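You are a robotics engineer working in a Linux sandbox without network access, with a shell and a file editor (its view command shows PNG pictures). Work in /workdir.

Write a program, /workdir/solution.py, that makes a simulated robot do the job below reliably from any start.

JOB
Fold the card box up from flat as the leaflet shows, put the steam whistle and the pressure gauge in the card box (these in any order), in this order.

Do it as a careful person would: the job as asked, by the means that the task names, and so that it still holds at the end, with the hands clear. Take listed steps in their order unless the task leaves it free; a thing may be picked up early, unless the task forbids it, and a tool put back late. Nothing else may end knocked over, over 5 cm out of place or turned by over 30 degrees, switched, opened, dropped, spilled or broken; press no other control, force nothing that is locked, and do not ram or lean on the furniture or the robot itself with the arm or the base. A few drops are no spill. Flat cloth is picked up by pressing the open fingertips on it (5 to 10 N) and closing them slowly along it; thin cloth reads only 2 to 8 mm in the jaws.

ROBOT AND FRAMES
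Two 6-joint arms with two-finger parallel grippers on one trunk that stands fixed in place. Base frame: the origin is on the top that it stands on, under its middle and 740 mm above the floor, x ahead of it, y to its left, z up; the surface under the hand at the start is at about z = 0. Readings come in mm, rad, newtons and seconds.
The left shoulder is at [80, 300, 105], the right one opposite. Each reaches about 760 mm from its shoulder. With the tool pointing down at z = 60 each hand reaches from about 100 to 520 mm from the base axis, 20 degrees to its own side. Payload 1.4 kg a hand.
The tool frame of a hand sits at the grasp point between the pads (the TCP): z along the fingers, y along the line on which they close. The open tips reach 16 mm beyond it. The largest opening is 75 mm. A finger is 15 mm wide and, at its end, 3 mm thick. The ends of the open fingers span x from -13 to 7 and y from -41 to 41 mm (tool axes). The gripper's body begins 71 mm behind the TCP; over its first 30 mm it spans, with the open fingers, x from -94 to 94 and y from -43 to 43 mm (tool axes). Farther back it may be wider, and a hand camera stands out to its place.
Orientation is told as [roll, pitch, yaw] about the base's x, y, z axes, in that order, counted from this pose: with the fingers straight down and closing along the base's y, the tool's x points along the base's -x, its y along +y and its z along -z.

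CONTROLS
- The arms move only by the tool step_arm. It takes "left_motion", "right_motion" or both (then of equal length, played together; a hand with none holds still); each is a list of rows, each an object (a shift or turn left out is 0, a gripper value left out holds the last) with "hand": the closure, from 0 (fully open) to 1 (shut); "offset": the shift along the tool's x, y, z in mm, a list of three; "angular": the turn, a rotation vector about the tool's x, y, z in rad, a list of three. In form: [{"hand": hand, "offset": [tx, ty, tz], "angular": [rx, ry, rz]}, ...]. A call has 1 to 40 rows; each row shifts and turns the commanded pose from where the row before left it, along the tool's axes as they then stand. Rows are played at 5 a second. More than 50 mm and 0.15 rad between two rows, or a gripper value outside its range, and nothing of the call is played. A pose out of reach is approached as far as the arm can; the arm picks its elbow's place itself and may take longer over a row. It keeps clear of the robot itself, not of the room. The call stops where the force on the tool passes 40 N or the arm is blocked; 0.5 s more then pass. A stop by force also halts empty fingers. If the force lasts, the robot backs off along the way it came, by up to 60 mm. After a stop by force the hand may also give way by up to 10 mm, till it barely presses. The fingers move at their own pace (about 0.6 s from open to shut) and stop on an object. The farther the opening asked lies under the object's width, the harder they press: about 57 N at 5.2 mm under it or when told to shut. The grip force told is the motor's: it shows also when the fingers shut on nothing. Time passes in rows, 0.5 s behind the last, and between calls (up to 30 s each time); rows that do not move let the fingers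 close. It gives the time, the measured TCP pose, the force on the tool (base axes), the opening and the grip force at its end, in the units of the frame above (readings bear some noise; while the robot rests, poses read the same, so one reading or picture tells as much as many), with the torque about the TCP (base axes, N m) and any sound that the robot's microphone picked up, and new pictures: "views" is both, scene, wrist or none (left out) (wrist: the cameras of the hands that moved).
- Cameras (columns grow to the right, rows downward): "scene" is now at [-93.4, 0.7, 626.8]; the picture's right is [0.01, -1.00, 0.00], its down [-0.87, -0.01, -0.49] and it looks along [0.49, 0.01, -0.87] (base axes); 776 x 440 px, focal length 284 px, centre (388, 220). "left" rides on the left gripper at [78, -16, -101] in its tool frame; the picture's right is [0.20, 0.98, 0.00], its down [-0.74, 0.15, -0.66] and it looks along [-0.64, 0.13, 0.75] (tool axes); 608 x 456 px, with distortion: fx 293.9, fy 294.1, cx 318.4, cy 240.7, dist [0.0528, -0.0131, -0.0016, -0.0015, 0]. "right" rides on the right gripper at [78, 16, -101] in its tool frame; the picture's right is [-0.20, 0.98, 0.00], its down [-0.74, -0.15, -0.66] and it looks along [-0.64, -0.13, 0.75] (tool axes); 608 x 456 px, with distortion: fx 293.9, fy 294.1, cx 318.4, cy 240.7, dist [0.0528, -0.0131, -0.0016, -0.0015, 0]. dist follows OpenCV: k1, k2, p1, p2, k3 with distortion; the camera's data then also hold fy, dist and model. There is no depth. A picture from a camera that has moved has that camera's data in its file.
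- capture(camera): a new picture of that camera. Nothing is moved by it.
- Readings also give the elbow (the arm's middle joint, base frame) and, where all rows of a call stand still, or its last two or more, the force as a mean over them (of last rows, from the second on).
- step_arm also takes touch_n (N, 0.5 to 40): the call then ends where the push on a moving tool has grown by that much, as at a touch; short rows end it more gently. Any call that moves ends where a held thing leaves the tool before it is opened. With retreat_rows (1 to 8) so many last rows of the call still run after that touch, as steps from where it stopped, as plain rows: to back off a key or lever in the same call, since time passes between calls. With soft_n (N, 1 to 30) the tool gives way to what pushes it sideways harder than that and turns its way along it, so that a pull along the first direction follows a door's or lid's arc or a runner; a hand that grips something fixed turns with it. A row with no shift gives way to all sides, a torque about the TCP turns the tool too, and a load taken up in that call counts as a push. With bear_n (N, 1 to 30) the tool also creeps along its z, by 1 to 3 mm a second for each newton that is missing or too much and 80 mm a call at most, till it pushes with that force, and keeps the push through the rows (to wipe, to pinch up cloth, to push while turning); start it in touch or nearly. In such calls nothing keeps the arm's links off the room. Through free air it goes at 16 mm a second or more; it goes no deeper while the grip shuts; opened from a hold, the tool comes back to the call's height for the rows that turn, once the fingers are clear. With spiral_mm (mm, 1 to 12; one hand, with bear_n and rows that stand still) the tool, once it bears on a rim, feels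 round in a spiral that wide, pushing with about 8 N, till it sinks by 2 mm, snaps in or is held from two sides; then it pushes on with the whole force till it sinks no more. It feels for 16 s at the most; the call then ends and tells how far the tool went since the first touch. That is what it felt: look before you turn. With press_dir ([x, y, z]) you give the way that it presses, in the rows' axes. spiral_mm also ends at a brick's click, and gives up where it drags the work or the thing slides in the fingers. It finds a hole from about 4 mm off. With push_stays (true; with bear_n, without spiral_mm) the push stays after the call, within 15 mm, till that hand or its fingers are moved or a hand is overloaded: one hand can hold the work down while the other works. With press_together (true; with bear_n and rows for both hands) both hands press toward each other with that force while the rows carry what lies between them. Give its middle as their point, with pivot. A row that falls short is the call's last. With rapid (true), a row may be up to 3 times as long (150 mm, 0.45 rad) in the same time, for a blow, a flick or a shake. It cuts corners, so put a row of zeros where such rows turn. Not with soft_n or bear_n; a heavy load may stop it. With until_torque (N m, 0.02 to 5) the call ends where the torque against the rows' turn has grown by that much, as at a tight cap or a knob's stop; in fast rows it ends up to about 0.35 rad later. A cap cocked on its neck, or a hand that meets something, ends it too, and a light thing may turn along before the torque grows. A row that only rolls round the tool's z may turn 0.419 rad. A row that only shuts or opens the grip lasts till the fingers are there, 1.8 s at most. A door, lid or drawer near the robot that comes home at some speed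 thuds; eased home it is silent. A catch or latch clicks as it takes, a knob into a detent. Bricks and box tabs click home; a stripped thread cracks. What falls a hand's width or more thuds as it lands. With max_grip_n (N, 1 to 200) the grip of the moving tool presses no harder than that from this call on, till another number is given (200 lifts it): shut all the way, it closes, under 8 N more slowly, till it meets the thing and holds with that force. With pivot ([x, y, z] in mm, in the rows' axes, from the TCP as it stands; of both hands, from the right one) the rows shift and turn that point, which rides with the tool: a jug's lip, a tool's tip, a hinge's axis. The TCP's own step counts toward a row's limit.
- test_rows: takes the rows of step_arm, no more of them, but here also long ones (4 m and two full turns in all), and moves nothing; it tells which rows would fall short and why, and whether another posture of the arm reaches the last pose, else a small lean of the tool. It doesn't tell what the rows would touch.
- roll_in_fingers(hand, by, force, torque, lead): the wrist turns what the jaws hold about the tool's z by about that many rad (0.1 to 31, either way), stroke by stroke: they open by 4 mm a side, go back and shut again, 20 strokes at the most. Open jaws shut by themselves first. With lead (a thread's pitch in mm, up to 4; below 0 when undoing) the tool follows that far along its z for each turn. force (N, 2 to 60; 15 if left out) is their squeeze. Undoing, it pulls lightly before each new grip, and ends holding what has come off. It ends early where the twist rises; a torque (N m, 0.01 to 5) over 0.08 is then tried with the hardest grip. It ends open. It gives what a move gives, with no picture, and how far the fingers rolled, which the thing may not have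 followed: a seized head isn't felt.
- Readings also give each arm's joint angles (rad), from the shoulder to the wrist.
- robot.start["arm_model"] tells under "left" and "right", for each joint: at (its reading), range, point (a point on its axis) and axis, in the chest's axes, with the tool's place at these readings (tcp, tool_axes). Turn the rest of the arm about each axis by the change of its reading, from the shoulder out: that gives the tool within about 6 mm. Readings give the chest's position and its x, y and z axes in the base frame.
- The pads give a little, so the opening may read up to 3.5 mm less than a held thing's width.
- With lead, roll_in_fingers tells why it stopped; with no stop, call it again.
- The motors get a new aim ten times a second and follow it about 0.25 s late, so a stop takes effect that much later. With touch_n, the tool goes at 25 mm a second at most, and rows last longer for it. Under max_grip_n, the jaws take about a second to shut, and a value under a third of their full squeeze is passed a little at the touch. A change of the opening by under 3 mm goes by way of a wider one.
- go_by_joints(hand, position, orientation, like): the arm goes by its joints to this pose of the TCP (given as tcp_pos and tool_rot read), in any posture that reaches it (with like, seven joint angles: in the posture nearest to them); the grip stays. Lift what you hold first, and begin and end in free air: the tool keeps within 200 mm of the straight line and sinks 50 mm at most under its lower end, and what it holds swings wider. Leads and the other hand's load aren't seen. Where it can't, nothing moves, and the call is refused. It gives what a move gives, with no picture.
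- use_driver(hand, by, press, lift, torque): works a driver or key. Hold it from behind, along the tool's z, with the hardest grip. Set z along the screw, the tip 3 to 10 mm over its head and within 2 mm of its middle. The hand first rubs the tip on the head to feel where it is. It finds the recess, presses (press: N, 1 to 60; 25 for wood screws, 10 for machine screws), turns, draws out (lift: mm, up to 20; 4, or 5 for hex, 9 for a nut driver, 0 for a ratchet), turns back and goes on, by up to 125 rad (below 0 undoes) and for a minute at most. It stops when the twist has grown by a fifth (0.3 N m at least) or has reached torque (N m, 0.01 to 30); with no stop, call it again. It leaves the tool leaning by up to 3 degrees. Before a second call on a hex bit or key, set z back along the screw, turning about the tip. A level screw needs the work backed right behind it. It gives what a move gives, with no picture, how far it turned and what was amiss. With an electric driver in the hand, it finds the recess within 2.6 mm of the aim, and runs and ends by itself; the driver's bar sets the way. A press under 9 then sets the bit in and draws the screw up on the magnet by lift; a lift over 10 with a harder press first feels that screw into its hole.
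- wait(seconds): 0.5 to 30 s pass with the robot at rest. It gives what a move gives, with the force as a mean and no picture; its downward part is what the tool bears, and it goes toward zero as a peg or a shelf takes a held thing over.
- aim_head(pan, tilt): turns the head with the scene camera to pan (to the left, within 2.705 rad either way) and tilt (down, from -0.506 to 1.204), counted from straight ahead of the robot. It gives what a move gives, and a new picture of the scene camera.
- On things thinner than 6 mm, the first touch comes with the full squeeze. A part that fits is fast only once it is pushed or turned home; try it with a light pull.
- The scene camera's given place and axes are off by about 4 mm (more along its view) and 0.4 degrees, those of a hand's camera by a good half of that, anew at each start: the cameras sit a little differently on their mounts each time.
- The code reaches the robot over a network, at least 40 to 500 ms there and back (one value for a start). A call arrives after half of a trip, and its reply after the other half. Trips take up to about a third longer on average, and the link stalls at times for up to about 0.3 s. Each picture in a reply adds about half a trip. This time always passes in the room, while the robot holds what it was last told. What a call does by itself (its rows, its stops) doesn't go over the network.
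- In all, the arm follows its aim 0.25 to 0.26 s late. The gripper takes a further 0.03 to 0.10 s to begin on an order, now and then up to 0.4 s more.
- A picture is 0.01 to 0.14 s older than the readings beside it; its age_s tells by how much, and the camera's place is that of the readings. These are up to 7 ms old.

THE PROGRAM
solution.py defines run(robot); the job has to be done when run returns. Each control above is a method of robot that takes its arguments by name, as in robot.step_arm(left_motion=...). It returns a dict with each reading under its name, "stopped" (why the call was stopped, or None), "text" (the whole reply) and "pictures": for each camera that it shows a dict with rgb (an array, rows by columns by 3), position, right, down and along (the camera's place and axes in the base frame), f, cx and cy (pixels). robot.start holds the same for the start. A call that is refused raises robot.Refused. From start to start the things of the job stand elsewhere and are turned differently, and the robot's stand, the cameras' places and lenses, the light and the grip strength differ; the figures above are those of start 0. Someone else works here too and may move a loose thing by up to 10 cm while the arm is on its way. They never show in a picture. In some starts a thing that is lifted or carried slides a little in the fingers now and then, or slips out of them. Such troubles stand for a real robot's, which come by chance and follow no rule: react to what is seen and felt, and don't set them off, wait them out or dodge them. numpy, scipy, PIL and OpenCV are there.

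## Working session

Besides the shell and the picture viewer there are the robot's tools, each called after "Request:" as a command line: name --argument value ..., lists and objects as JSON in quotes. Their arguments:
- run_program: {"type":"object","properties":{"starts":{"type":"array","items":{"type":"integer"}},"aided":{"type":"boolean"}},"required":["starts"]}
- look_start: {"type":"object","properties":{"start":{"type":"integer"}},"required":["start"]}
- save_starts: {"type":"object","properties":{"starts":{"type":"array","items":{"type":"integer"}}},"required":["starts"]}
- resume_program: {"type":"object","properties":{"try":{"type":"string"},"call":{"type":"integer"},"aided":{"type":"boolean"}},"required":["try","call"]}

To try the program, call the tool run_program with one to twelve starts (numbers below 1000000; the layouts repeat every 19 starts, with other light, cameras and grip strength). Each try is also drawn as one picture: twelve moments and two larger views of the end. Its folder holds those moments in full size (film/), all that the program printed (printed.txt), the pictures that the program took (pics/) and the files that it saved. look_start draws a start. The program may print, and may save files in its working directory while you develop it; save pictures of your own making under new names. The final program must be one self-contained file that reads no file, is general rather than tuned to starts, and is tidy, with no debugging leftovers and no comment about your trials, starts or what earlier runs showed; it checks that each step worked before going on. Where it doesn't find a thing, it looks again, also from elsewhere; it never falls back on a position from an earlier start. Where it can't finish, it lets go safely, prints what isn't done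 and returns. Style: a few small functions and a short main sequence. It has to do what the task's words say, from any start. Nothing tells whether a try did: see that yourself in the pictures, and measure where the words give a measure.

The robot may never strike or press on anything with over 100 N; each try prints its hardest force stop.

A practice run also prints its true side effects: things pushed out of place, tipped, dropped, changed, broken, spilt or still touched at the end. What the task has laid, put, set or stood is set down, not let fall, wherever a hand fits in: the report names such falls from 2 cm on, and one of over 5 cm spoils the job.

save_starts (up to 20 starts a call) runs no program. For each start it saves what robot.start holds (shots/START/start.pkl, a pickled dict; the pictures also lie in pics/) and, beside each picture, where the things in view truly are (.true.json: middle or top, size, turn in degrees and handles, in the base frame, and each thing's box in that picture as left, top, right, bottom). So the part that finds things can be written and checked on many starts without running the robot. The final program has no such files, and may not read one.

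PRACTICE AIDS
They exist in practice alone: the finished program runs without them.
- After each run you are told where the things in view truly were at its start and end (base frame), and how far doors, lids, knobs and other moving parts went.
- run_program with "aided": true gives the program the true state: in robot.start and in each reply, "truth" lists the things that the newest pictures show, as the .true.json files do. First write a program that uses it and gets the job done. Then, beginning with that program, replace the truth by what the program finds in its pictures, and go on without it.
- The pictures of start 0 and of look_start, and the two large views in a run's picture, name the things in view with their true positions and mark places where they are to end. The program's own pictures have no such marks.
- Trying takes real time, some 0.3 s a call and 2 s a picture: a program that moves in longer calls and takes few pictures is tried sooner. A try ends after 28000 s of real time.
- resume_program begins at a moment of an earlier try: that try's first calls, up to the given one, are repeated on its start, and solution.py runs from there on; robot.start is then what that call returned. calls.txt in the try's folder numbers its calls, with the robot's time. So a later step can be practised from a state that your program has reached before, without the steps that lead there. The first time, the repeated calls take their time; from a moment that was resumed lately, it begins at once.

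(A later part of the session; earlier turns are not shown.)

```bash
cd /workdir && awk '$2>770' runs/061_start200/calls.txt | grep -v test_rows | awk '{printf "%s:%s:%s  ", $1,$2,$4} END{print ""}'; ls runs/061_start200/pics/*.png | sed 's/.*\///' | awk -F_ '$1>=440' | tr '\n' ' '; sed -n 1420,1714p solution.py
```

```text
387:771.9:step_arm  388:772.2:capture  389:775.2:step_arm  390:775.6:capture  391:778.4:step_arm  392:780.8:step_arm  393:783.5:step_arm  394:786.1:step_arm  395:786.4:capture  396:787.0:capture  397:792.8:step_arm  398:796.6:step_arm  399:796.9:capture  400:800.1:step_arm  401:800.4:capture  402:803.7:step_arm  403:804.9:step_arm  404:806.1:step_arm  405:807.4:step_arm  406:809.4:step_arm  407:813.6:step_arm  408:815.3:step_arm  409:817.5:step_arm  410:819.5:step_arm  411:821.6:step_arm  412:822.6:go_by_joints  413:825.2:step_arm  414:826.2:go_by_joints  415:828.9:step_arm  416:829.2:capture  417:829.7:capture  418:835.1:step_arm  419:839.0:step_arm  420:839.3:capture  421:842.5:step_arm  422:842.8:capture  423:846.0:step_arm  424:847.3:step_arm  425:848.5:step_arm  426:850.5:step_arm  427:854.8:step_arm  428:856.4:step_arm  429:860.4:step_arm  430:862.4:step_arm  431:864.4:step_arm  432:865.5:go_by_joints  433:868.1:step_arm  434:869.1:go_by_joints  435:871.7:step_arm  436:872.0:capture  437:872.6:capture  438:878.1:step_arm  439:883.3:step_arm  440:883.6:capture  441:886.9:step_arm  442:887.2:capture  443:890.3:step_arm  444:892.1:step_arm  445:894.7:step_arm  446:895.7:go_by_joints  447:898.3:step_arm  448:904.6:step_arm  449:904.9:capture  450:905.5:capture  451:911.0:step_arm  452:914.9:step_arm  453:915.2:capture  454:918.4:step_arm  455:918.7:capture  456:921.7:step_arm  457:923.6:step_arm  458:926.2:step_arm  459:927.2:go_by_joints  460:929.9:step_arm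  461:935.0:step_arm  462:935.3:capture  463:935.8:capture  464:941.5:step_arm  465:946.6:step_arm  466:946.9:capture  467:950.3:step_arm  468:950.6:capture  469:953.5:step_arm  470:955.5:step_arm  471:958.3:step_arm  472:959.4:go_by_joints  473:962.0:step_arm  474:967.1:step_arm  475:967.4:capture  476:968.0:capture  477:973.4:step_arm  478:976.0:step_arm  479:976.4:capture  480:979.7:step_arm  481:980.0:capture  482:983.5:step_arm  483:984.8:step_arm  484:986.8:step_arm  485:990.3:step_arm  486:991.9:step_arm  487:996.0:step_arm  488:996.3:capture  489:996.7:capture  490:998.3:step_arm  491:999.7:step_arm  492:1000.9:step_arm  493:1002.2:step_arm  494:1003.8:step_arm  495:1005.0:step_arm  496:1007.0:step_arm  497:1010.7:step_arm  498:1012.5:step_arm  499:1012.8:capture  500:1013.3:capture  501:1013.9:capture  502:1014.4:capture  503:1016.8:capture  525:1033.1:step_arm  526:1036.9:step_arm  527:1037.2:capture  528:1040.1:step_arm  529:1040.4:capture  530:1043.3:step_arm  531:1044.5:step_arm  532:1045.7:step_arm  533:1046.9:step_arm  534:1049.0:step_arm  535:1050.6:step_arm  536:1054.2:step_arm  537:1055.9:step_arm  538:1062.2:step_arm  539:1062.5:capture  540:1062.9:capture  541:1064.5:step_arm  542:1065.9:step_arm  543:1067.1:step_arm  544:1068.3:step_arm  545:1069.5:step_arm  546:1071.2:step_arm  547:1072.4:step_arm  548:1074.4:step_arm  549:1077.9:step_arm  550:1079.7:step_arm  551:1080.0:capture  552:1080.5:capture  553:1081.2:capture  554:1081.7:capture  555:1086.3:step_arm  556:1090.1:step_arm  
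453_scene.png 454_scene.png 457_left.png 459_left.png 473_scene.png 474_scene.png 477_right.png 479_right.png 486_scene.png 487_scene.png 490_right.png 492_right.png 499_scene.png 500_scene.png 503_right.png 505_right.png 512_scene.png 513_scene.png 516_left.png 518_left.png 525_left.png 526_scene.png 536_left.png 537_scene.png 538_left.png 539_scene.png 540_scene.png 564_right.png 566_right.png 576_right.png 577_scene.png 588_right.png 589_scene.png 590_right.png 591_scene.png # ---------------------------------------------------------------- the whistle and the gauge

# x, y, z and heading of the left hand; the right hand mirrors it
LOOKOUTS = [(280, 260, 135, 85), (200, 400, 170, 85), (200, 400, 135, 30), (330, 300, 135, 10), (260, 330, 135, -60)]
INSIDE = vec(HALF_WIDTH, 87)


def clearance(cell, side, goal, start=None):
    """How near a hand on its way to a goal comes to what stands around the table."""
    points = np.concatenate(hand_hulls(OPENING)) - TIP
    return cell.table.room([points @ pose.tool.T + pose.tip for pose in cell.route(side, goal, 45, start=start)[1:]]).min()


def look_about(cell, lookout):
    """Pictures of all cameras, the hands being at a lookout if they have room there."""
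    x, y, z, heading = lookout
    goals = {side: Pose((x, y * side, z), attitude(heading * side, -5), OPENING) for side in NAME}
    goals = {side: goal for side, goal in goals.items() if clearance(cell, side, goal) > 20}
    if goals:
        cell.travel(goals, 110, loosely=True)
    return [cell.view(side) for side in (LEFT, RIGHT, None)]


def search(cell, thing):
    """Find a thing anywhere on the table: with the head, and then also with the hands from several places."""
    for lookout in [None] + LOOKOUTS:
        views = look_about(cell, lookout) if lookout else [cell.view()]
        if cell.find(thing, views) or thing.place is not None and cell.find(thing, views, 40, 0.3):
            return
    raise Trouble(f"the {thing.name} is not to be seen")


def survey(cell):
    """Find the blank, the two things, and what stands around the free table."""
    cell.take(cell.robot.aim_head(pan=0.0, tilt=1.05))
    views = [cell.view(side) for side in (LEFT, RIGHT, None)][-1:]
    for lookout in LOOKOUTS:
        views += look_about(cell, lookout)
        found = cell.find_box(views[-1:])
        cell.table = Table([view for view in views if not view.arm], panel_hulls(cell.world.panels()) if found else ())
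        if found:
            break
    else:
        raise Trouble("the card box is not to be seen")
    ahead = cell.table.room([(262, y, 0) for y in range(-150, 151, 25)]).min()
    cell.work_place[0] -= np.clip(148 - ahead, 0, 18)
    for thing in cell.things:
        if not cell.find(thing, views):
            search(cell, thing)


def room(cell, points, thing):
    """How near points come to the things around the table, the card's standing panels, and the other thing."""
    gaps = [cell.table.room(points).min()] + [other.distance(points) for other in cell.things if other is not thing]
    for panel, (rotation, origin) in cell.world.panels().items():
        if rotation[2, 2] < 0.9:
            local = (points - origin) @ rotation
            gaps.append(np.maximum(beyond(SHAPE[panel][3], local), np.abs(local[:, 2] - THICK / 2) - THICK / 2).min())
    return min(gaps)


def at_place(grip, place, height):
    return grip.within(turn(UP * place[2]), vec(*place[:2], height))


def drawn_back(pose, height):
    """A pose moved back along its fingers till it is higher by so much."""
    return pose.moved(pose.tool[:, 2] * height / pose.tool[2, 2])


def awkwardness(cell, side, pose, thing, start=None):
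    """A cost for coming to hold a thing in a pose: for want of room, of reach, and of play in the joints."""
    arm, above = cell.arms[side], drawn_back(pose, 80)
    path, miss = cell.reach(side, [above, pose], arm.home)
    play = np.minimum(path - arm.range[:, 0], arm.range[:, 1] - path).min()
    points = (np.concatenate([finger_rims(pose.gap), *hand_hulls(pose.gap)]) - TIP) @ pose.tool.T + pose.tip
    shoulder = np.hypot(*(points - arm.points[0]).T[:2]).min()
    cost = (8 * miss + np.interp(room(cell, points, thing), (-40, 0, 8, 25), (200, 30, 6, 0)) + np.interp(play, (0, 0.35), (10, 0))
            + np.interp(shoulder, (40, 55, 90), (200, 20, 0)) + 2 * abs(path[-1][-1])
            + np.interp(clearance(cell, side, above, start), (-30, 0, 20), (120, 25, 0)))
    if cost < 100 and (shoulder < 100 or np.hypot(*points.T[:2]).min() < 125):
        return cost + 150 * cell.meets_body(side, cell.route(side, above, 90) + [pose.moved(-10 * UP)])
    return cost


def plan(cell, thing, places, tried):
    """The hand, the grip and the place among the (cost, place) choices that suit each other best."""
    picks = []
    for side, heading, pitch, gap in itertools.product(NAME, thing.headings, (0, 15, -12, 28, -25), (OPENING, thing.width + 14)):
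        grip = Pose(2 * UP + attitude(heading, pitch) @ TIP * (1, 1, 0), attitude(heading, pitch), gap)
        cost = awkwardness(cell, side, at_place(grip, thing.place, thing.base), thing)
        picks.append((cost + abs(pitch) / 5 + 6 * (gap < OPENING) + 15 * tried.count((side, heading)), side, heading, grip))
    plans = [(first + second + awkwardness(cell, side, at_place(grip.moved(gap=thing.width + 8), place, THICK), thing,
                                           at_place(grip, thing.place, 25)), side, heading, grip, place)
             for first, side, heading, grip in sorted(picks, key=by_cost)[:8] for second, place in sorted(places, key=by_cost)[:14]]
    cost, side, heading, grip, place = min(plans, key=by_cost)
    if cost > 150 + 15 * len(tried):
        raise Trouble(f"no hand can get at the {thing.name}")
    tried.append((side, heading))
    return side, grip, place


def come_above(cell, side, thing, grip):
    """Bring the open hand over a thing, looking at it ever closer. Gives the pose that takes it."""
    planned = thing.place.copy()
    for height in (85, 45, 45):
        before = thing.place
        place = vec(*before[:2], planned[2] + wrap(before[2] - planned[2], thing.period))
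        if height > 50:
            cell.travel({side: drawn_back(at_place(grip.moved(gap=OPENING), place, thing.base), height)})
        else:
            cell.move({side: drawn_back(at_place(grip, place, thing.base), height)})
        if not cell.find(thing, [cell.view(side)], 130 if height > 50 else 40):
            raise Trouble(f"the {thing.name} is gone")
        swing = wrap(thing.place[2] - planned[2], thing.period)
        if np.hypot(*(thing.place - planned)[:2]) > 45 or abs(swing) > 0.35:
            raise Moved
        if height < 50 and np.hypot(*(thing.place - before)[:2]) < 6:
            break
    return at_place(grip, vec(*thing.place[:2], planned[2] + swing), thing.base)


def feel_down(cell, side, pose):
    """Lower a hand to a pose and on till it is held up. Gives by how much it then stands above the pose."""
    cell.move({side: pose.moved(12 * UP)}, step=12)
    cell.settle(side, 1.5)
    for depth in (6, 11, 16, 21):
        cell.move({side: pose.moved(-depth * UP)}, step=5, rest=2)
        height = cell.actual(side).tip[2] - pose.tip[2]
        if height + depth > 6:
            break
    return height


def pick_up(cell, side, thing, grip):
    arm, pose = cell.arms[side], come_above(cell, side, thing, grip)
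    height = feel_down(cell, side, pose.moved(-2 * UP))
    if height > 13:
        raise Trouble(f"a finger came down on the {thing.name}")
    cell.world.touch(arm, THICK * lies_inside(cell, thing))
    pose = cell.meant(side)
    pose.tip[2] = cell.actual(side).tip[2] + 2
    cell.move({side: [pose, pose.moved(gap=0)]}, step=6, rest=7, max_grip_n=45)
    if abs(arm.width - thing.width) > 6:
        raise Trouble(f"the fingers missed the {thing.name}")
    cell.carrier = side
    cell.move({side: pose.moved(25 * UP, gap=0)}, step=10)


def set_down(cell, side, thing, grip, place, floor):
    """Lower the thing that a hand holds till it rests at a place, and let go."""
    arm, pose = cell.arms[side], at_place(grip.moved(gap=0), place, floor)
    cell.move({side: pose.moved(45 * UP)}, step=15)
    cell.settle(side, 1.5)
    if feel_down(cell, side, pose) > 16:
        raise Trouble(f"the {thing.name} came down on something")
    pose = cell.meant(side)
    pose.tip[2], pose.gap, cell.carrier = cell.actual(side).tip[2] - 1, arm.width + 12, None
    thing.place, thing.base = place, floor
    cell.move({side: [pose.moved(gap=0), pose, pose, pose, pose.moved(25 * UP), pose.moved(70 * UP)]}, step=10, max_grip_n=200)
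    cell.move({side: cell.meant(side).moved(gap=OPENING)}, rest=3)


def let_go(cell, side):
    """Draw a hand back; what it still holds is first lowered till it rests."""
    arm = cell.arms[side]
    if cell.carrier == side and arm.width > 15:
        with contextlib.suppress(Trouble):
            here = cell.actual(side).moved(gap=0)
            for height in np.arange(here.tip[2], -15, -8):
                cell.move({side: here.moved((height - here.tip[2]) * UP)}, step=8, rest=2)
                if cell.actual(side).tip[2] > height + 10:
                    break
    cell.carrier = None
    cell.move({side: cell.actual(side).moved(gap=min(OPENING, arm.width + 12))}, rest=4, loosely=True, max_grip_n=200)
    cell.withdraw(side, 90, arm.width + 3)


def carry(cell, thing, places, into_box, tried):
    """Pick a thing up and set it down at the best of the places, which move along with the box if they are in it."""
    side, grip, place = plan(cell, thing, places, tried)
    rotation, origin = cell.world.frame()
    in_box = vec(*((vec(*place[:2], 0) - origin) @ rotation)[:2], place[2] - cell.world.state[2])
    park(cell, -side)
    try:
        pick_up(cell, side, thing, grip)
        height = 70 if into_box else 42
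        cell.travel({side: at_place(grip.moved(gap=0), place, height)}, height, 42, 22)
        if abs(cell.arms[side].width - thing.width) > 8:
            raise Trouble(f"the {thing.name} slipped out")
        if into_box:
            with contextlib.suppress(Moved):
                cell.look(side, None)
            place = from_box(cell, in_box)
            cell.move({side: at_place(grip.moved(gap=0), place, height)})
        set_down(cell, side, thing, grip, place, THICK * into_box)
    except Trouble:
        let_go(cell, side)
        raise
    return side


def relocate(cell, thing, done, places, into_box):
    """Move a thing till it is seen to lie as it should."""
    tried = []
    for _ in range(14):
        if done(cell, thing):
            return
        try:
            side = carry(cell, thing, places(cell, thing), into_box, tried)
            if into_box:
                cell.look(side, None)
            if cell.find(thing, [cell.view(side), cell.view()], 40, 0.25):
                continue
        except Moved:
            continue
        except Trouble:
            pass
        park(cell, LEFT, RIGHT)
        with contextlib.suppress(Moved):
            cell.look(None)
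        thing.base = 0.0
        search(cell, thing)
    if not done(cell, thing):
        raise Trouble(f"the {thing.name} would not go to its place")


def from_box(cell, place):
    rotation, origin = cell.world.frame()
    return vec(*(rotation @ vec(*place[:2], 0) + origin)[:2], place[2] + cell.world.state[2])


def extent(thing, box_place, place=None):
    """How far out the points of a thing lie, across and along a box."""
    return np.abs((np.concatenate(thing.hulls(place)) - (*box_place[:2], 0)) @ turn(UP * box_place[2]))[:, :2]


def lies_inside(cell, thing):
    return bool((extent(thing, cell.world.state[BOX]) < INSIDE + 15).all())


def out_of_the_way(cell, thing, place=None, margin=0.0):
    """Whether a thing lies clear of the blank's way to the work place, and of the hands' work there."""
    stages = [(stage, (118, 205)) for stage in np.linspace(cell.world.state[BOX], cell.work_place, 6)]
    stages.append((cell.work_place, (135, 255)))
    return not any((extent(thing, stage, place) < np.add(half, margin)).all(1).any() for stage, half in stages)


def free_places(cell, thing):
    """Spots beside the work, with what speaks against each."""
    places = [vec(x, side * y, np.radians(yaw))
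              for side in NAME for x in (240, 320, 400) for y in (340, 390, 440) for yaw in range(0, 360, 45)]
    return [(np.interp(room(cell, np.concatenate(thing.hulls(place)), thing), (10, 60, 90), (200, 15, 0))
             + np.hypot(*(place - thing.place)[:2]) / 20 + abs(place[0] - 320) / 20, place)
            for place in places if out_of_the_way(cell, thing, place, 25)]


def box_places(cell, thing):
    """Spots in the box, with what speaks against each: the long thing goes along a wall."""
    if thing.size > 50:
        spots = [(x, 0, yaw) for x in (26, -26) for yaw in (0, 180)]
    else:
        spots = [(x, y, yaw + half) for x in (-25, 25) for y in (0, 25, -25) for yaw in (25, -25) for half in (0, 180)]
    places = [from_box(cell, vec(x, y, np.radians(yaw))) for x, y, yaw in spots]
    return [(np.interp(room(cell, np.concatenate(thing.hulls(place)), thing), (-10, 0, 8), (200, 40, 0)) + 4 * (spot[0] < 0)
             + abs(spot[1]) / 10, place) for spot, place in zip(spots, places)]


def clear_table(cell):
    for thing in cell.things:
        relocate(cell, thing, out_of_the_way, free_places, False)


def pack(cell):
    for thing in cell.things:
        search(cell, thing)
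        relocate(cell, thing, lies_inside, box_places, True)


# ---------------------------------------------------------------- the job

def run(robot):
    cell = Cell(robot)
    steps = [("finding the things", survey), ("making room", clear_table), ("folding the box", fold_box),
             ("putting the whistle and the gauge in", pack)]
    try:
        while steps:
            steps[0][1](cell)
            steps.pop(0)
    except (Trouble, robot.Refused) as trouble:
        print(f"Stopped: {trouble}. Not done: " + ", ".join(name for name, _ in steps))
    with contextlib.suppress(Trouble, robot.Refused):
        if cell.carrier:
            let_go(cell, cell.carrier)
        park(cell, *sorted(NAME, key=lambda side: side == cell.holder))
```

```bash
cd /workdir && ls runs/061_start200/pics/*.png | sed 's/.*\///' | awk -F_ '$1>=425' | tr '\n' ' '; python3 - <<'E'
import glob,cv2,numpy as np,os
fs=[f for f in sorted(glob.glob('runs/061_start200/pics/*.png')) if 428<=int(os.path.basename(f)[:3])<=526]
tiles=[]
for f in fs:
    im=cv2.imread(f)
    if 'scene' in f: im=im[110:330,230:523]
    im=cv2.resize(im,(320,240)); cv2.putText(im,os.path.basename(f)[:-4],(4,18),0,0.6,(0,255,255),2); tiles.append(im)
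while len(tiles)%5: tiles.append(np.zeros_like(tiles[0]))
cv2.imwrite('/tmp/s200.png',np.vstack([np.hstack(tiles[i:i+5]) for i in range(0,len(tiles),5)]))
print(len(fs))
E
```

```text
426_left.png 431_scene.png 432_scene.png 435_left.png 437_left.png 453_scene.png 454_scene.png 457_left.png 459_left.png 473_scene.png 474_scene.png 477_right.png 479_right.png 486_scene.png 487_scene.png 490_right.png 492_right.png 499_scene.png 500_scene.png 503_right.png 505_right.png 512_scene.png 513_scene.png 516_left.png 518_left.png 525_left.png 526_scene.png 536_left.png 537_scene.png 538_left.png 539_scene.png 540_scene.png 564_right.png 566_right.png 576_right.png 577_scene.png 588_right.png 589_scene.png 590_right.png 591_scene.png 26
```

View /tmp/s200.png

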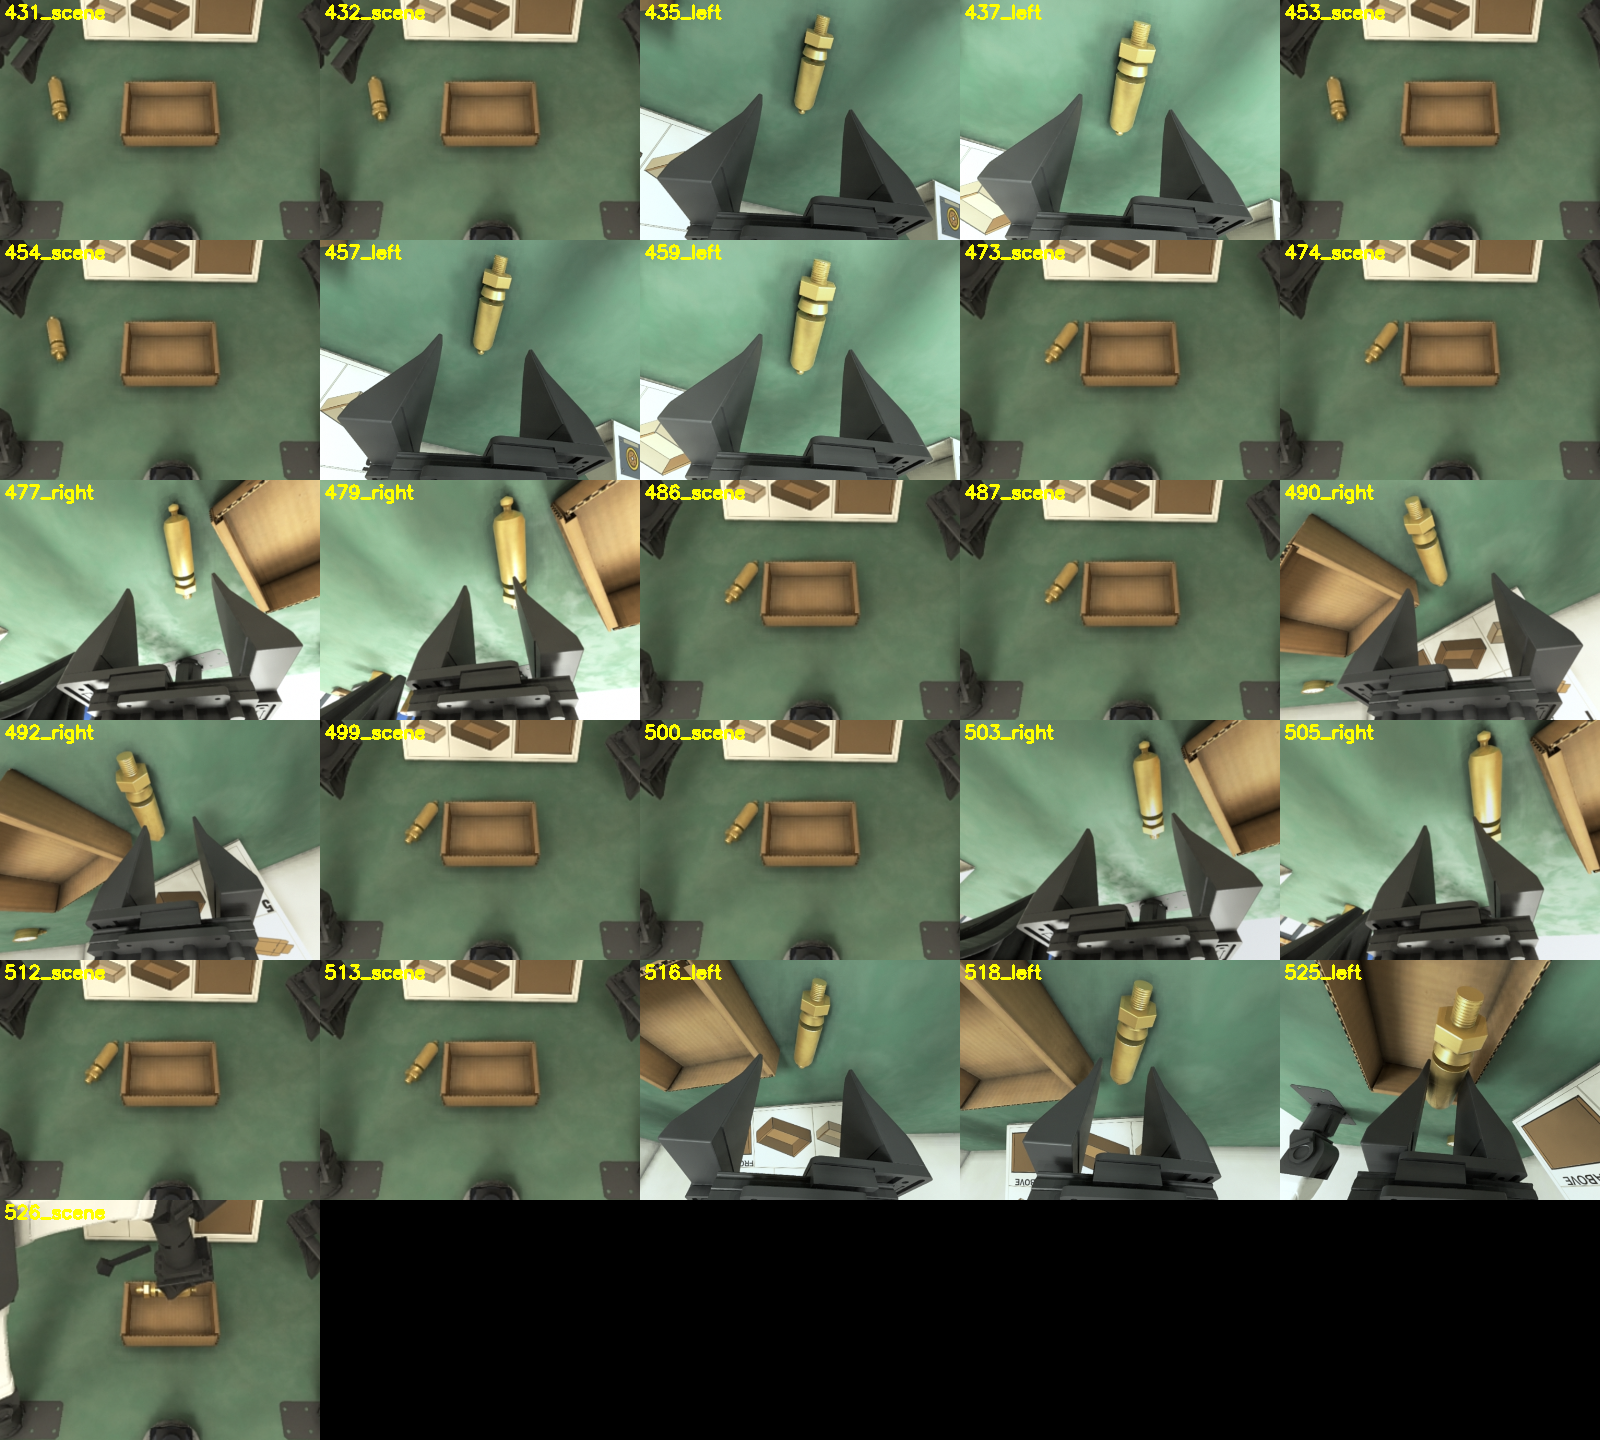

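```bash
cd /workdir && python3 - <<'E'
import glob,cv2,numpy as np,os
tiles=[]
for d in sorted(glob.glob('runs/06[01]_*')):
    calls=[l.split() for l in open(d+'/calls.txt')]
    calls=[(int(c[0]),float(c[1]),c[3]) for c in calls if c[3]!='test_rows']
    T=calls[-1][1]
    print(d[-8:],'end',T,'go_by_joints at',[round(c[1]) for c in calls if c[2]=='go_by_joints'])
    pics=sorted(glob.glob(d+'/pics/*.png'))
    print('    last pictures:',''.join(os.path.basename(p)[4] for p in pics[-46:]))
    im=cv2.imread([p for p in sorted(glob.glob(d+'/film/*.png'))][-1])
    h,w=im.shape[:2]
    im=cv2.resize(im[int(h*.33):int(h*.67),int(w*.38):int(w*.62)],(300,240),interpolation=cv2.INTER_CUBIC)
    cv2.putText(im,d[-3:],(4,20),0,0.7,(0,255,255),2); tiles.append(im)
while len(tiles)%5: tiles.append(np.zeros_like(tiles[0]))
cv2.imwrite('/tmp/ends.png',np.vstack([np.hstack(tiles[i:i+5]) for i in range(0,len(tiles),5)]))
E
```

```text
start190 end 895.3 go_by_joints at [633, 642, 770, 778]
    last pictures: llslrrsrrsrrsrrsrrsrrsrrrsslllllslslssrrrsrsrs
start191 end 881.3 go_by_joints at [200, 200, 239, 240, 254, 255, 641, 649]
    last pictures: slllslrrsrrsrrsrrsrrsrrsrrrsslllslslssrrrsrsrs
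start192 end 899.2 go_by_joints at [634, 643, 775, 784]
    last pictures: slllslrrsrrsrrsrrsrrsrrsrrrsslllslslssrrrsrsrs
start193 end 787.8 go_by_joints at [595, 604]
    last pictures: sllsllsllsllslllslrrsrrsrrrsslllslslssrrrsrsrs
start194 end 796.9 go_by_joints at [600, 608, 681, 690]
    last pictures: sllsllsllsllsllslllslrrsrrrsslllslslssrrrsrsrs
start195 end 818.7 go_by_joints at [518, 526, 653, 661, 689]
    last pictures: rsrrsrrsrrsrrsrrrssllsslllslslsslrslrsrrrsrsrs
start196 end 932.3 go_by_joints at [686, 696]
    last pictures: sllsllsllslllslrrsrrrsslrslrslllslslssrrrsrsrs
start197 end 923.5 go_by_joints at [667, 676]
    last pictures: llsllslllslrrsrrrsslrsllsslrslllslslssrrrsrsrs
start198 end 833.0 go_by_joints at [65, 68, 688, 697, 730, 734]
    last pictures: llsllsllsllslllslrrsrrrssllsslllslslssrrrsrsrs
start199 end 852.2 go_by_joints at [190, 191, 571, 580, 664, 673]
    last pictures: llsllsllsllslllslrrsrrrsslllslslssrrrrrrrsrsrs
start200 end 1090.1 go_by_joints at [749, 759, 823, 826, 866, 869, 896, 927, 959]
    last pictures: rrrssllssllssllssrrssrrssrrsslllslslssrrrsrsrs
start201 end 765.1 go_by_joints at [218, 219, 571, 580]
    last pictures: sllsllsllsllsllslllslrrsrrrssrrrsrsrsslllslsls
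start202 end 847.5 go_by_joints at [170, 171, 736, 744]
    last pictures: slllslrrsrrsrrsrrsrrsrrsrrrsslllslslssrrrsrsrs
start203 end 846.3 go_by_joints at [722, 731]
    last pictures: sllsllslllslrrsrrsrrsrrsrrrsslllslslssrrrsrsrs
start204 end 866.0 go_by_joints at []
    last pictures: sllsllsllsllslllslrrsrrsrrrsslllslslssrrrsrsrs
start205 end 854.3 go_by_joints at [58, 59, 623, 632, 721, 731]
    last pictures: sllsllsllsllslllslrrsrrsrrrsslllslslssrrrsrsrs
start206 end 833.4 go_by_joints at [587, 596]
    last pictures: slllslrrsrrsrrsrrsrrsrrsrrrsslllslslssrrrsrsrs
start207 end 882.5 go_by_joints at [672, 682, 754, 764]
    last pictures: sllsllsllsllsllslllslrrsrrrsslllslslssrrrsrsrs
start208 end 939.1 go_by_joints at [628, 637, 764, 772, 821, 825]
    last pictures: rrsrrsrrsrrsrrsrrsrrrssllllsslllslslssrrrsrsrs
```

View /tmp/ends.png

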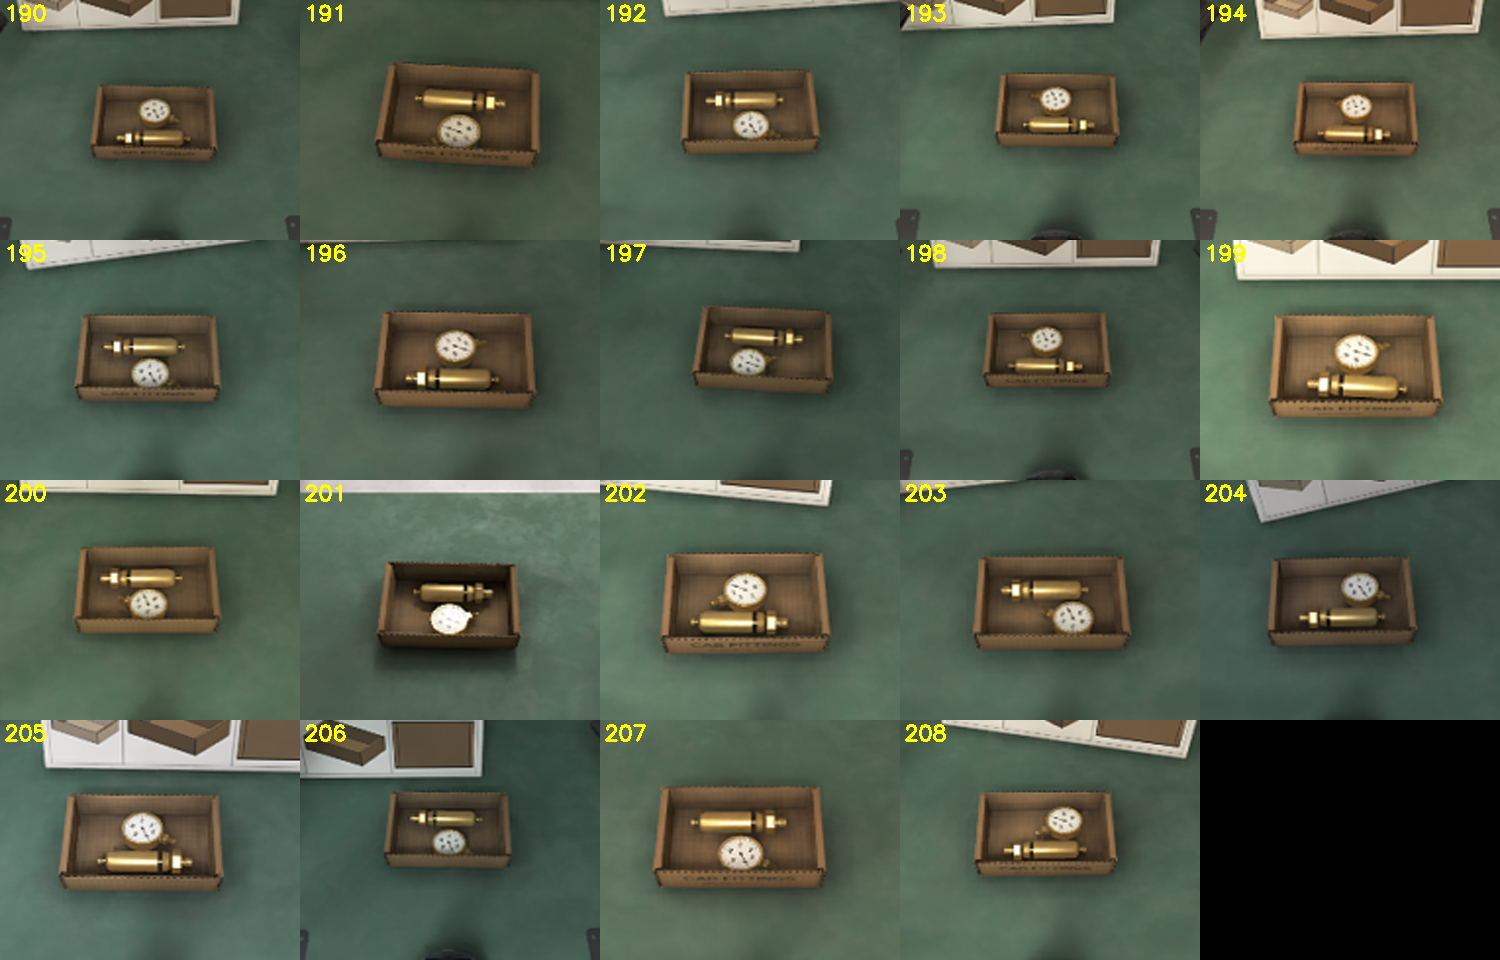

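```bash
cd /workdir && sed -n 585,960p solution.py
```

```text
WARM, WHITE, AROUND = (-1, 1, -0.2), (-1, -0.3, 1.5), (0.5, -1, -0.7)


def rod(y0, y1, r0, r1, height=14, sides=12):
    around = np.arange(sides) * 2 * np.pi / sides
    return np.array([(r * np.cos(a), y, height + r * np.sin(a)) for y, r in ((y0, r0), (y1, r1)) for a in around])


def drum(radius, z0, z1):
    return np.array([(radius * np.cos(a), radius * np.sin(a), z) for z in (z0, z1) for a in np.arange(20) * np.pi / 10])


class Thing:
    """Convex pieces with their colours, the headings and the width at which it is held, and where it was last seen."""

    def __init__(self, name, pieces, headings=(), width=0.0, period=2 * np.pi):
        self.name, self.pieces, self.headings, self.width, self.period = name, pieces, headings, width, period
        self.size = max(np.linalg.norm(points, axis=1).max() for points, _ in pieces)
        self.place, self.base = None, 0.0

    def hulls(self, place=None):
        x, y, yaw = self.place if place is None else place
        return [points @ turn(UP * yaw).T + (x, y, self.base) for points, _ in self.pieces]

    def distance(self, points):
        local = (points - (*self.place[:2], self.base)) @ turn(UP * self.place[2])
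        return min(np.maximum(piece.min(0) - local, local - piece.max(0)).max(1).min() for piece, _ in self.pieces)


def whistle():
    rods = (44, 58, 7, 7), (32, 44, 16, 16, 14, 6), (26, 32, 9, 9), (-42, 26, 14, 14), (-48, -42, 6, 14), (-58, -48, 4, 4)
    return Thing("steam whistle", [(rod(*sizes), WARM) for sizes in rods], (90, -90), 28, np.pi)


def gauge():
    pieces = [(rod(-44, -24, 6.5, 6.5, 12), WARM), (drum(25.5, 0, 23), WARM), (drum(21, 23, 23), WHITE)]
    return Thing("pressure gauge", pieces, (50, -50, 130, -130), 51)


def sort_colours(view, card=(), others=(), yellower=25.0):
    """Ground, warm and white layers of a view. Card in the given hulls is ground, unless its hue is yellower by so much."""
    hue, saturation, value = np.moveaxis(cv2.cvtColor(np.minimum(view.image / view.cast / 255, 1), cv2.COLOR_RGB2HSV), -1, 0)
    ground = view.table
    warm = ((hue > 15) & (hue < 66) & (value > 0.1) & ~ground) * np.clip((saturation - 0.13) / 0.12, 0, 1)
    white = (~ground & (value > (np.median(value[ground]) if ground.any() else 0.4)) & (saturation < 0.33)) * (1 - warm)
    on_card = silhouette(view.camera, card, 5) & view.card
    if on_card.sum() > 300:
        share = (on_card & (warm > 0.6)) * np.clip((np.percentile(hue[on_card], 35) + yellower - hue) / 2, 0, 1)
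        ground, warm, white = ground + share, warm * (1 - share), white * (1 - share)
    return (np.stack([ground, warm, white], -1) * (view.open & ~silhouette(view.camera, others, 1))[..., None]).astype(np.float32)


def lay_out(camera, layers, spots):
    return cv2.remap(layers, camera.project(spots).astype(np.float32), None, cv2.INTER_LINEAR)


class Table:
    """A map, from the head's views, of how far each spot of the table is from the leaflet, the room's walls and the table's edge."""

    LOW, PITCH = vec(0, -750), 5.0

    def __init__(self, views=(), card=()):
        x, y = np.meshgrid(np.arange(0, 800, self.PITCH), np.arange(-750, 750, self.PITCH), indexing="ij")
        spots = np.dstack([x, y, 0 * x])
        seen = sum((lay_out(view.camera, sort_colours(view, card), spots) for view in views), 0 * spots)
        vote = np.sign(seen[..., 1:].sum(-1) - seen[..., 0])
        side_wall = (vote[:70].sum(0) > 8) & (np.abs(y) > 380)
        taken = ((vote > 0) | (vote == 0) & side_wall).astype(np.uint8)
        taken = cv2.morphologyEx(taken, cv2.MORPH_CLOSE, np.ones((3, 3), np.uint8))
        taken = cv2.morphologyEx(taken, cv2.MORPH_OPEN, np.ones((15, 15), np.uint8))
        outside, inside = (cv2.distanceTransform(area, cv2.DIST_L2, 3).clip(0, 100) for area in (1 - taken, taken))
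        self.distance = (outside - inside) * self.PITCH

    def room(self, points):
        """Below 0 within what is taken; less so for high points, since the leaflet leans back."""
        points = np.asarray(points, float)
        cells = np.clip((points[..., :2] - self.LOW) / self.PITCH + 0.5, 0, np.array(self.distance.shape) - 1)
        distance = self.distance[tuple(np.moveaxis(cells.astype(int), -1, 0))]
        return np.maximum(distance, np.minimum(distance + 0.3 * points[..., 2], 0))


def stencil(thing, place, eye, pitch):
    """The weights with which a thing at a place shows on the plane under it, and the pixel of its origin."""
    shadows = [(eye + (hull - eye) * ((thing.base - eye[2]) / (hull[:, 2:] - eye[2])))[:, :2] - place[:2]
               for hull in thing.hulls(place)]
    band = int(round(max(2, 5 / pitch)))
    origin = band + 1 - np.floor(np.concatenate(shadows).min(0) / pitch).astype(int)
    size = np.ceil(np.concatenate(shadows).max(0) / pitch).astype(int) + origin + band + 2
    weights, body = np.zeros((*size[::-1], 3), np.float32), np.zeros(size[::-1], np.uint8)
    for shadow, (_, colour) in zip(shadows, thing.pieces):
        outline = cv2.convexHull(np.round((shadow / pitch + origin) * 16).astype(np.int32))
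        cv2.fillConvexPoly(weights, outline, colour, shift=4)
        cv2.fillConvexPoly(body, outline, 1, shift=4)
    weights[cv2.dilate(body, np.ones((2 * band + 1,) * 2, np.uint8)) > body] = AROUND
    return weights / weights.max(-1).sum(), origin


def match(thing, camera, layers, table, middle, reach, yaws, pitch):
    """The best score, from -1 to 1, and place of a thing within reach of a spot of the table."""
    stencils = [stencil(thing, vec(*middle[:2], yaw), camera.position, pitch) for yaw in yaws]
    margin = max(np.maximum(origin, weights.shape[1::-1] - origin).max() for weights, origin in stencils)
    half = np.ceil(reach / pitch * np.ones(2)).astype(int)
    x, y = np.meshgrid(*(centre + np.arange(-count - margin, count + margin + 1) * pitch for centre, count in zip(middle, half)))
    spots = np.dstack([x, y, 0 * x + thing.base])
    plan, found = lay_out(camera, layers, spots) * (table.room(spots) > 0)[..., None], []
    for yaw, (weights, origin) in zip(yaws, stencils):
        first, last = margin - origin, margin - origin + 2 * half + weights.shape[1::-1]
        _, score, _, where = cv2.minMaxLoc(cv2.matchTemplate(plan[first[1]:last[1], first[0]:last[0]], weights, cv2.TM_CCORR))
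        found.append((score, vec(*middle[:2] + (where - half) * pitch, yaw)))
    return max(found, key=lambda result: result[0])


def locate(thing, camera, layers, table, middle, reach, yaws):
    """Search for a thing, coarsely and then finely. Gives the score and the place."""
    pitch = 6.0 if thing.size > 100 else 3.0
    _, place = match(thing, camera, layers, table, middle, reach, yaws, pitch)
    _, place = match(thing, camera, layers, table, place, 7 * pitch, yaws, pitch * 2 / 3)
    return match(thing, camera, layers, table, place, 2 * pitch, place[2] + np.radians(np.arange(-10, 11, 2)), pitch / 3)


def fit_height(thing, camera, layers, table):
    """Slide a thing along the line of sight to where its size fits a near picture best."""
    spot, yaws, found = vec(*thing.place[:2], thing.base), thing.place[2] + np.radians([-3, -1, 0, 1, 3]), []
    for thing.base in spot[2] + np.arange(-12, 13, 3.0):
        middle = spot + (camera.position - spot) * (thing.base - spot[2]) / (camera.position[2] - spot[2])
        score, place = match(thing, camera, layers, table, middle, 4, yaws, 0.7)
        found.append((score - (thing.base / 60) ** 2, thing.base, place))
    _, thing.base, thing.place = max(found, key=lambda result: result[0])


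# ---------------------------------------------------------------- moving

class Pose:
    """Where the fingertips go, how the hand is turned, its opening, and the force that it applies."""

    def __init__(self, tip, tool, gap=0.0, force=(0, 0, 0), torque=(0, 0, 0)):
        self.tip, self.tool, self.gap, self.force, self.torque = vec(*tip), tool, gap, vec(*force), vec(*torque)

    def moved(self, shift=(0, 0, 0), **changes):
        return Pose(**{**vars(self), "tip": self.tip + shift, **changes})

    def within(self, rotation, origin):
        return Pose(origin + rotation @ self.tip, rotation @ self.tool, self.gap,
                    rotation @ self.force, rotation @ self.torque)

    def toward(self, other, share):
        def between(name):
            return getattr(self, name) * (1 - share) + getattr(other, name) * share

        return Pose(between("tip"), self.tool @ turn(share * turn_vector(self.tool.T @ other.tool)),
                    other.gap, between("force"), between("torque"))


class Cell:
    """The robot, moved in true poses: what the arms misread, their friction and their softness are allowed for."""

    def __init__(self, robot):
        self.robot = robot
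        self.arms = {side: Arm(robot.start, side) for side in NAME}
        self.world, self.table, self.things = World(self.arms), Table(), (whistle(), gauge())
        self.work_place = vec(262, 0, 0)      # x, y and yaw of the box where both arms reach all its creases
        self.holder = self.carrier = None     # the hand that holds the box down, and the one that carries a thing
        self.clicks, self.pressed = 0, False  # what was heard and felt of the wall in work
        self.shapes = []                      # the folds that the flap in work may have sprung to

    def take(self, reply):
        self.clicks += str(reply.get("heard")).count("click")
        for arm in self.arms.values():
            before = arm.joints
            arm.read(reply)
            moved = np.abs(arm.joints - before)
            self.world.doubt(SLACK[arm.side], np.minimum(moved, np.radians(0.2)) + 0.025 * moved)
        return reply

    def slack(self, side):
        return self.world.state[SLACK[side]]

    def meant(self, side):
        arm = self.arms[side]
        return Pose(*arm.tip(arm.meant + self.slack(side)), arm.gap, *arm.load)

    def actual(self, side):
        arm = self.arms[side]
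        return Pose(*arm.tip(arm.joints + self.slack(side)), arm.width, *arm.load)

    def at_box(self, pose):
        return pose.within(*self.world.frame())

    def to_box(self, pose):
        rotation, origin = self.world.frame()
        return pose.within(rotation.T, -rotation.T @ origin)

    def reach(self, side, poses, joints=None):
        """The joint readings along poses, and the worst miss."""
        arm, slack = self.arms[side], self.slack(side)
        limits = arm.range + slack[:, None] + (0.04, -0.04)
        path, worst = [arm.meant if joints is None else joints], 0.0
        for pose in poses:
            joints, miss = arm.solve(pose.tip, pose.tool, path[-1] + slack, limits)
            path.append(joints - slack)
            worst = max(worst, miss)
        return path[1:], worst

    def move(self, paths, step=25.0, rest=1, loosely=False, **options):
        """Lead one or both hands through their poses (base frame), by about step mm a row."""
        paths = {side: [self.meant(side)] + (path if isinstance(path, list) else [path]) for side, path in paths.items()}
        poses = {side: [] for side in paths}
        for leg in range(1, max(len(path) for path in paths.values()) + rest):
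            legs = {side: (path[min(leg - 1, len(path) - 1)], path[min(leg, len(path) - 1)]) for side, path in paths.items()}
            count = max(max(np.linalg.norm(b.tip - a.tip) / step, np.linalg.norm(b.force - a.force) / 4,
                            np.linalg.norm(turn_vector(a.tool.T @ b.tool)) / min(0.12, step / 100), 1)
                        for a, b in legs.values())
            count = int(np.ceil(count - 1e-6))
            for side, (a, b) in legs.items():
                poses[side] += [a.toward(b, (i + 1) / count) for i in range(count)]
        reached = {side: self.reach(side, poses[side]) for side in paths}
        for side, (_, miss) in reached.items():
            if miss > 6 and not loosely:
                raise Trouble(f"a pose is out of the {NAME[side]} arm's reach")
        self.play({side: [(self.arms[side].lead(joints, self.slack(side), pose.force, pose.torque), pose.gap)
                          for joints, pose in zip(reached[side][0], poses[side])] for side in paths}, loosely, **options)

    def go(self, side, poses, **options):
        """Lead one hand through poses given in the box's frame."""
        self.move({side: [self.at_box(pose) for pose in (poses if isinstance(poses, list) else [poses])]}, **options)

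    def play(self, aims, loosely, restarts=8, **options):
        """Send (joint aim, opening) lists as rows. Card that springs in the fingers ends a call, and the rest is sent anew."""
        rows, steps = {side: [] for side in aims}, []
        for step, both in enumerate(zip(*aims.values())):
            count = max(self.arms[side].rows_needed(aim) for side, (aim, _) in zip(aims, both))
            steps += [step] * count
            for side, (aim, gap) in zip(aims, both):
                arm = self.arms[side]
                rows[side] += [arm.row_to(part, gap) for part in np.linspace(arm.aim, aim, count + 1)[1:]]
        for first in range(0, len(steps), 40):
            motions = {NAME[side] + "_motion": some[first:first + 40] for side, some in rows.items()}
            reply = self.take(self.robot.step_arm(**motions, views="none", **options))
            why = reply["stopped"] or next((text for key, text in reply.items() if "out of reach" in key), "")
            if not why:
                continue
            row, short = re.search(r"row (\d+)", why), re.search(r"short by ([\d.]+) mm", why)
            last = steps[min(first + int(row[1]), len(steps)) - 1 if row else first]
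            if "held thing" in why and restarts and not self.carrier:
                aims = {side: aims.get(side, [(arm.aim, arm.gap)] * (steps[-1] + 1))[last:] for side, arm in self.arms.items()}
                for arm in self.arms.values():
                    arm.aim, arm.adrift = arm.joints.copy(), True
                return self.play(aims, loosely, restarts - 1, **options)
            for side in NAME if reply["stopped"] else aims:
                self.arms[side].let_be(self.arms[side].joints if reply["stopped"] else aims[side][last][0])
            if loosely or short and float(short[1]) < 6 and last >= steps[-1] - 1:
                return
            raise Trouble(why)

    def meets_body(self, side, poses):
        """Whether a hand on its way through poses would meet the robot's own body."""
        arm = copy.copy(self.arms[side])
        rows = [arm.row_to(joints, arm.gap) for joints in self.reach(side, poses)[0]]
        try:
            return "robot's body" in self.robot.test_rows(**{arm.name + "_motion": rows})["text"]
        except self.robot.Refused:
            return True

    def anchor(self, side):
        """In free air, make the robot's commanded pose the arm's aim again."""
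        arm = self.arms[side]
        if arm.adrift:
            tcp, tool = arm.chain(arm.aim)[:2]
            with contextlib.suppress(self.robot.Refused):
                self.take(self.robot.go_by_joints(
                    hand=arm.name, position=tcp.tolist(), like=np.insert(arm.aim, 2, 0).tolist(),
                    orientation=Rotation.from_matrix(tool @ TOOL_DOWN).as_euler("xyz").tolist()))
                arm.adrift = False

    def withdraw(self, side, height=80.0, opening=OPENING):
        """Let go and draw the hand up and out of the work."""
        arm, here = self.arms[side], self.actual(side)
        if here.tip[2] < height - 15:
            opened = arm.width > 1
            tool = attitude(heading_of(here.tool), 10) if opened and abs(here.tool[2, 1]) > 0.1 else here.tool
            upright = Pose(here.tip + UP, tool, arm.width + 3 * opened)
            loose = upright.moved(gap=opening * opened)
            self.move({side: [upright, loose, loose, loose.moved((height - here.tip[2]) * UP)]}, step=15, loosely=True, max_grip_n=200)
        self.anchor(side)
        if side == self.holder:
            self.holder = None

    def route(self, side, goal, height, early_height=None, start=None):
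        """Poses that bring a hand over the table to a goal, around its shoulder and turned the way its wrist allows."""
        start, shoulder = start or self.meant(side), self.arms[side].points[0] * (1, 1, 0)

        def bearing(pose):
            azimuth = np.degrees(np.arctan2(*(pose.tip - shoulder)[1::-1]))
            return np.radians(azimuth + wrap(heading_of(pose.tool) - azimuth, 360))

        swing, path = bearing(goal) - bearing(start), []
        keep_off = min(200, *(np.hypot(*(pose.tip - shoulder)[:2]) for pose in (start, goal)))
        for share in np.linspace(0, 1, 7):
            pose = start.toward(goal.moved(tool=turn(-UP * swing) @ goal.tool), share)
            out = (pose.tip - shoulder) * (1, 1, 0)
            least = np.interp(np.hypot(*(goal.tip - pose.tip)[:2]), (220, 280), (height, early_height or height))
            tip = shoulder + out * max(1, keep_off / np.linalg.norm(out)) + UP * max(pose.tip[2], least)
            path.append(Pose(tip, turn(UP * swing * share) @ pose.tool, goal.gap if share else start.gap))
        return path + [goal]

    def travel(self, goals, height=90.0, early_height=None, step=40.0, loosely=False):
        self.move({side: self.route(side, goal, height, early_height) for side, goal in goals.items()}, step, 1, loosely)

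    def settle(self, side, tolerance=0.8, tries=3):
        """Work off what friction has left of a move through free air."""
        arm = self.arms[side]
        for _ in range(tries):
            if np.linalg.norm(arm.tip(arm.meant)[0] - arm.tip(arm.joints)[0]) < tolerance:
                break
            error = (arm.meant - arm.joints) * (np.abs(arm.meant - arm.joints) > 0.0012)
            onward = error * arm.lag > 0
            lag = np.where(error == 0, arm.lag, np.sign(error) * FRICTION_LAG)
            arm.trim = arm.trim + error * np.where(onward & (lag == arm.lag), 1, 0.5)
            arm.lag = lag
            self.move({side: self.meant(side)}, rest=1)

    def view(self, side=None):
        """A new picture from a hand's camera, or from the head's."""
        name, arm = NAME.get(side, "scene"), self.arms.get(side)
        picture = self.robot.capture(camera=name)["pictures"][name]
        if arm and not arm.mount_checked and arm.width > 65:
            arm.mount_checked = correct_mount(arm, picture)
        return View(self.world, picture, arm)

    def find_box(self, views, outcomes=({},)):
        """Search the whole table, in the last of the views, for the box as it is folded now."""
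        frames = panel_frames({**dict(zip(HINGES, self.world.state[FOLDS])), **outcomes[0]})
        box = Thing("card box", [(hull, WARM) for hull in panel_hulls(frames)])
        score, place = locate(box, views[-1].camera, sort_colours(views[-1]), Table(), vec(320, 0), vec(240, 400),
                              self.world.state[2] + np.radians(np.arange(-90, 90, 10)))
        if score > 0.3:
            self.world.assume(BOX, place, vec(8, 8, 0.05))
        return score > 0.3 and self.world.update(views, outcomes)

    def look(self, *sides, outcomes=({},)):
        """Bring the estimate of the box up to date from the named hands' cameras (None: the head's)."""
        views, before = [self.view(side) for side in sides], self.world.state[:2].copy()
        if not self.world.update(views, outcomes):
            views += [] if sides[-1] is None else [self.view()]
            outcomes = [outcomes[0], *self.shapes]
            if not (self.world.update(views, outcomes) or self.find_box(views, outcomes)):
                raise Trouble("the box cannot be made out")
        if np.linalg.norm(self.world.state[:2] - before) > 30:
            raise Moved("the box has moved")

    def find(self, thing, views, reach=None, least=0.5):
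        """Bring a thing's place up to date, within reach of the last one or anywhere. Tells whether it was seen."""
        near, card, found = reach is not None, panel_hulls(self.world.panels()), []
        middle, reach = (thing.place, reach) if near else (vec(330, 0), vec(250, 570))
        others = [hull for other in self.things if near and other is not thing and other.place is not None for hull in other.hulls()]
        yaws = np.radians(np.arange(0, 360, 10))
        for view in views:
            layers = sort_colours(view, card, others, 4.5 if near or min(map(self.world.fold, ENDS)) > 45 else 25)
            found.append((*locate(thing, view.camera, layers, self.table, middle, reach, yaws), view, layers))
        score, place, view, layers = max(found, key=lambda result: result[0])
        if near:
            unturned = locate(thing, view.camera, layers, self.table, place, 6, middle[2:])
            place = unturned[1] if unturned[0] > score - 0.015 else place
        if score > least:
            thing.place = place
            if view.arm:
                fit_height(thing, view.camera, layers, self.table)
        return score > least


# ---------------------------------------------------------------- folding
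# Poses are given in the box's frame. Every stroke gives the folds that it expects to have left.

INNER, OUTER = -1, 1             # the two fingers, as they stand to a crease
END_SHAPES = [(0, 0, 0), (0, 7, 7), (18, 7, 10), (35, 8, 13), (52, 30, 40), (52, 50, 66), (90, 80, 100)]
```

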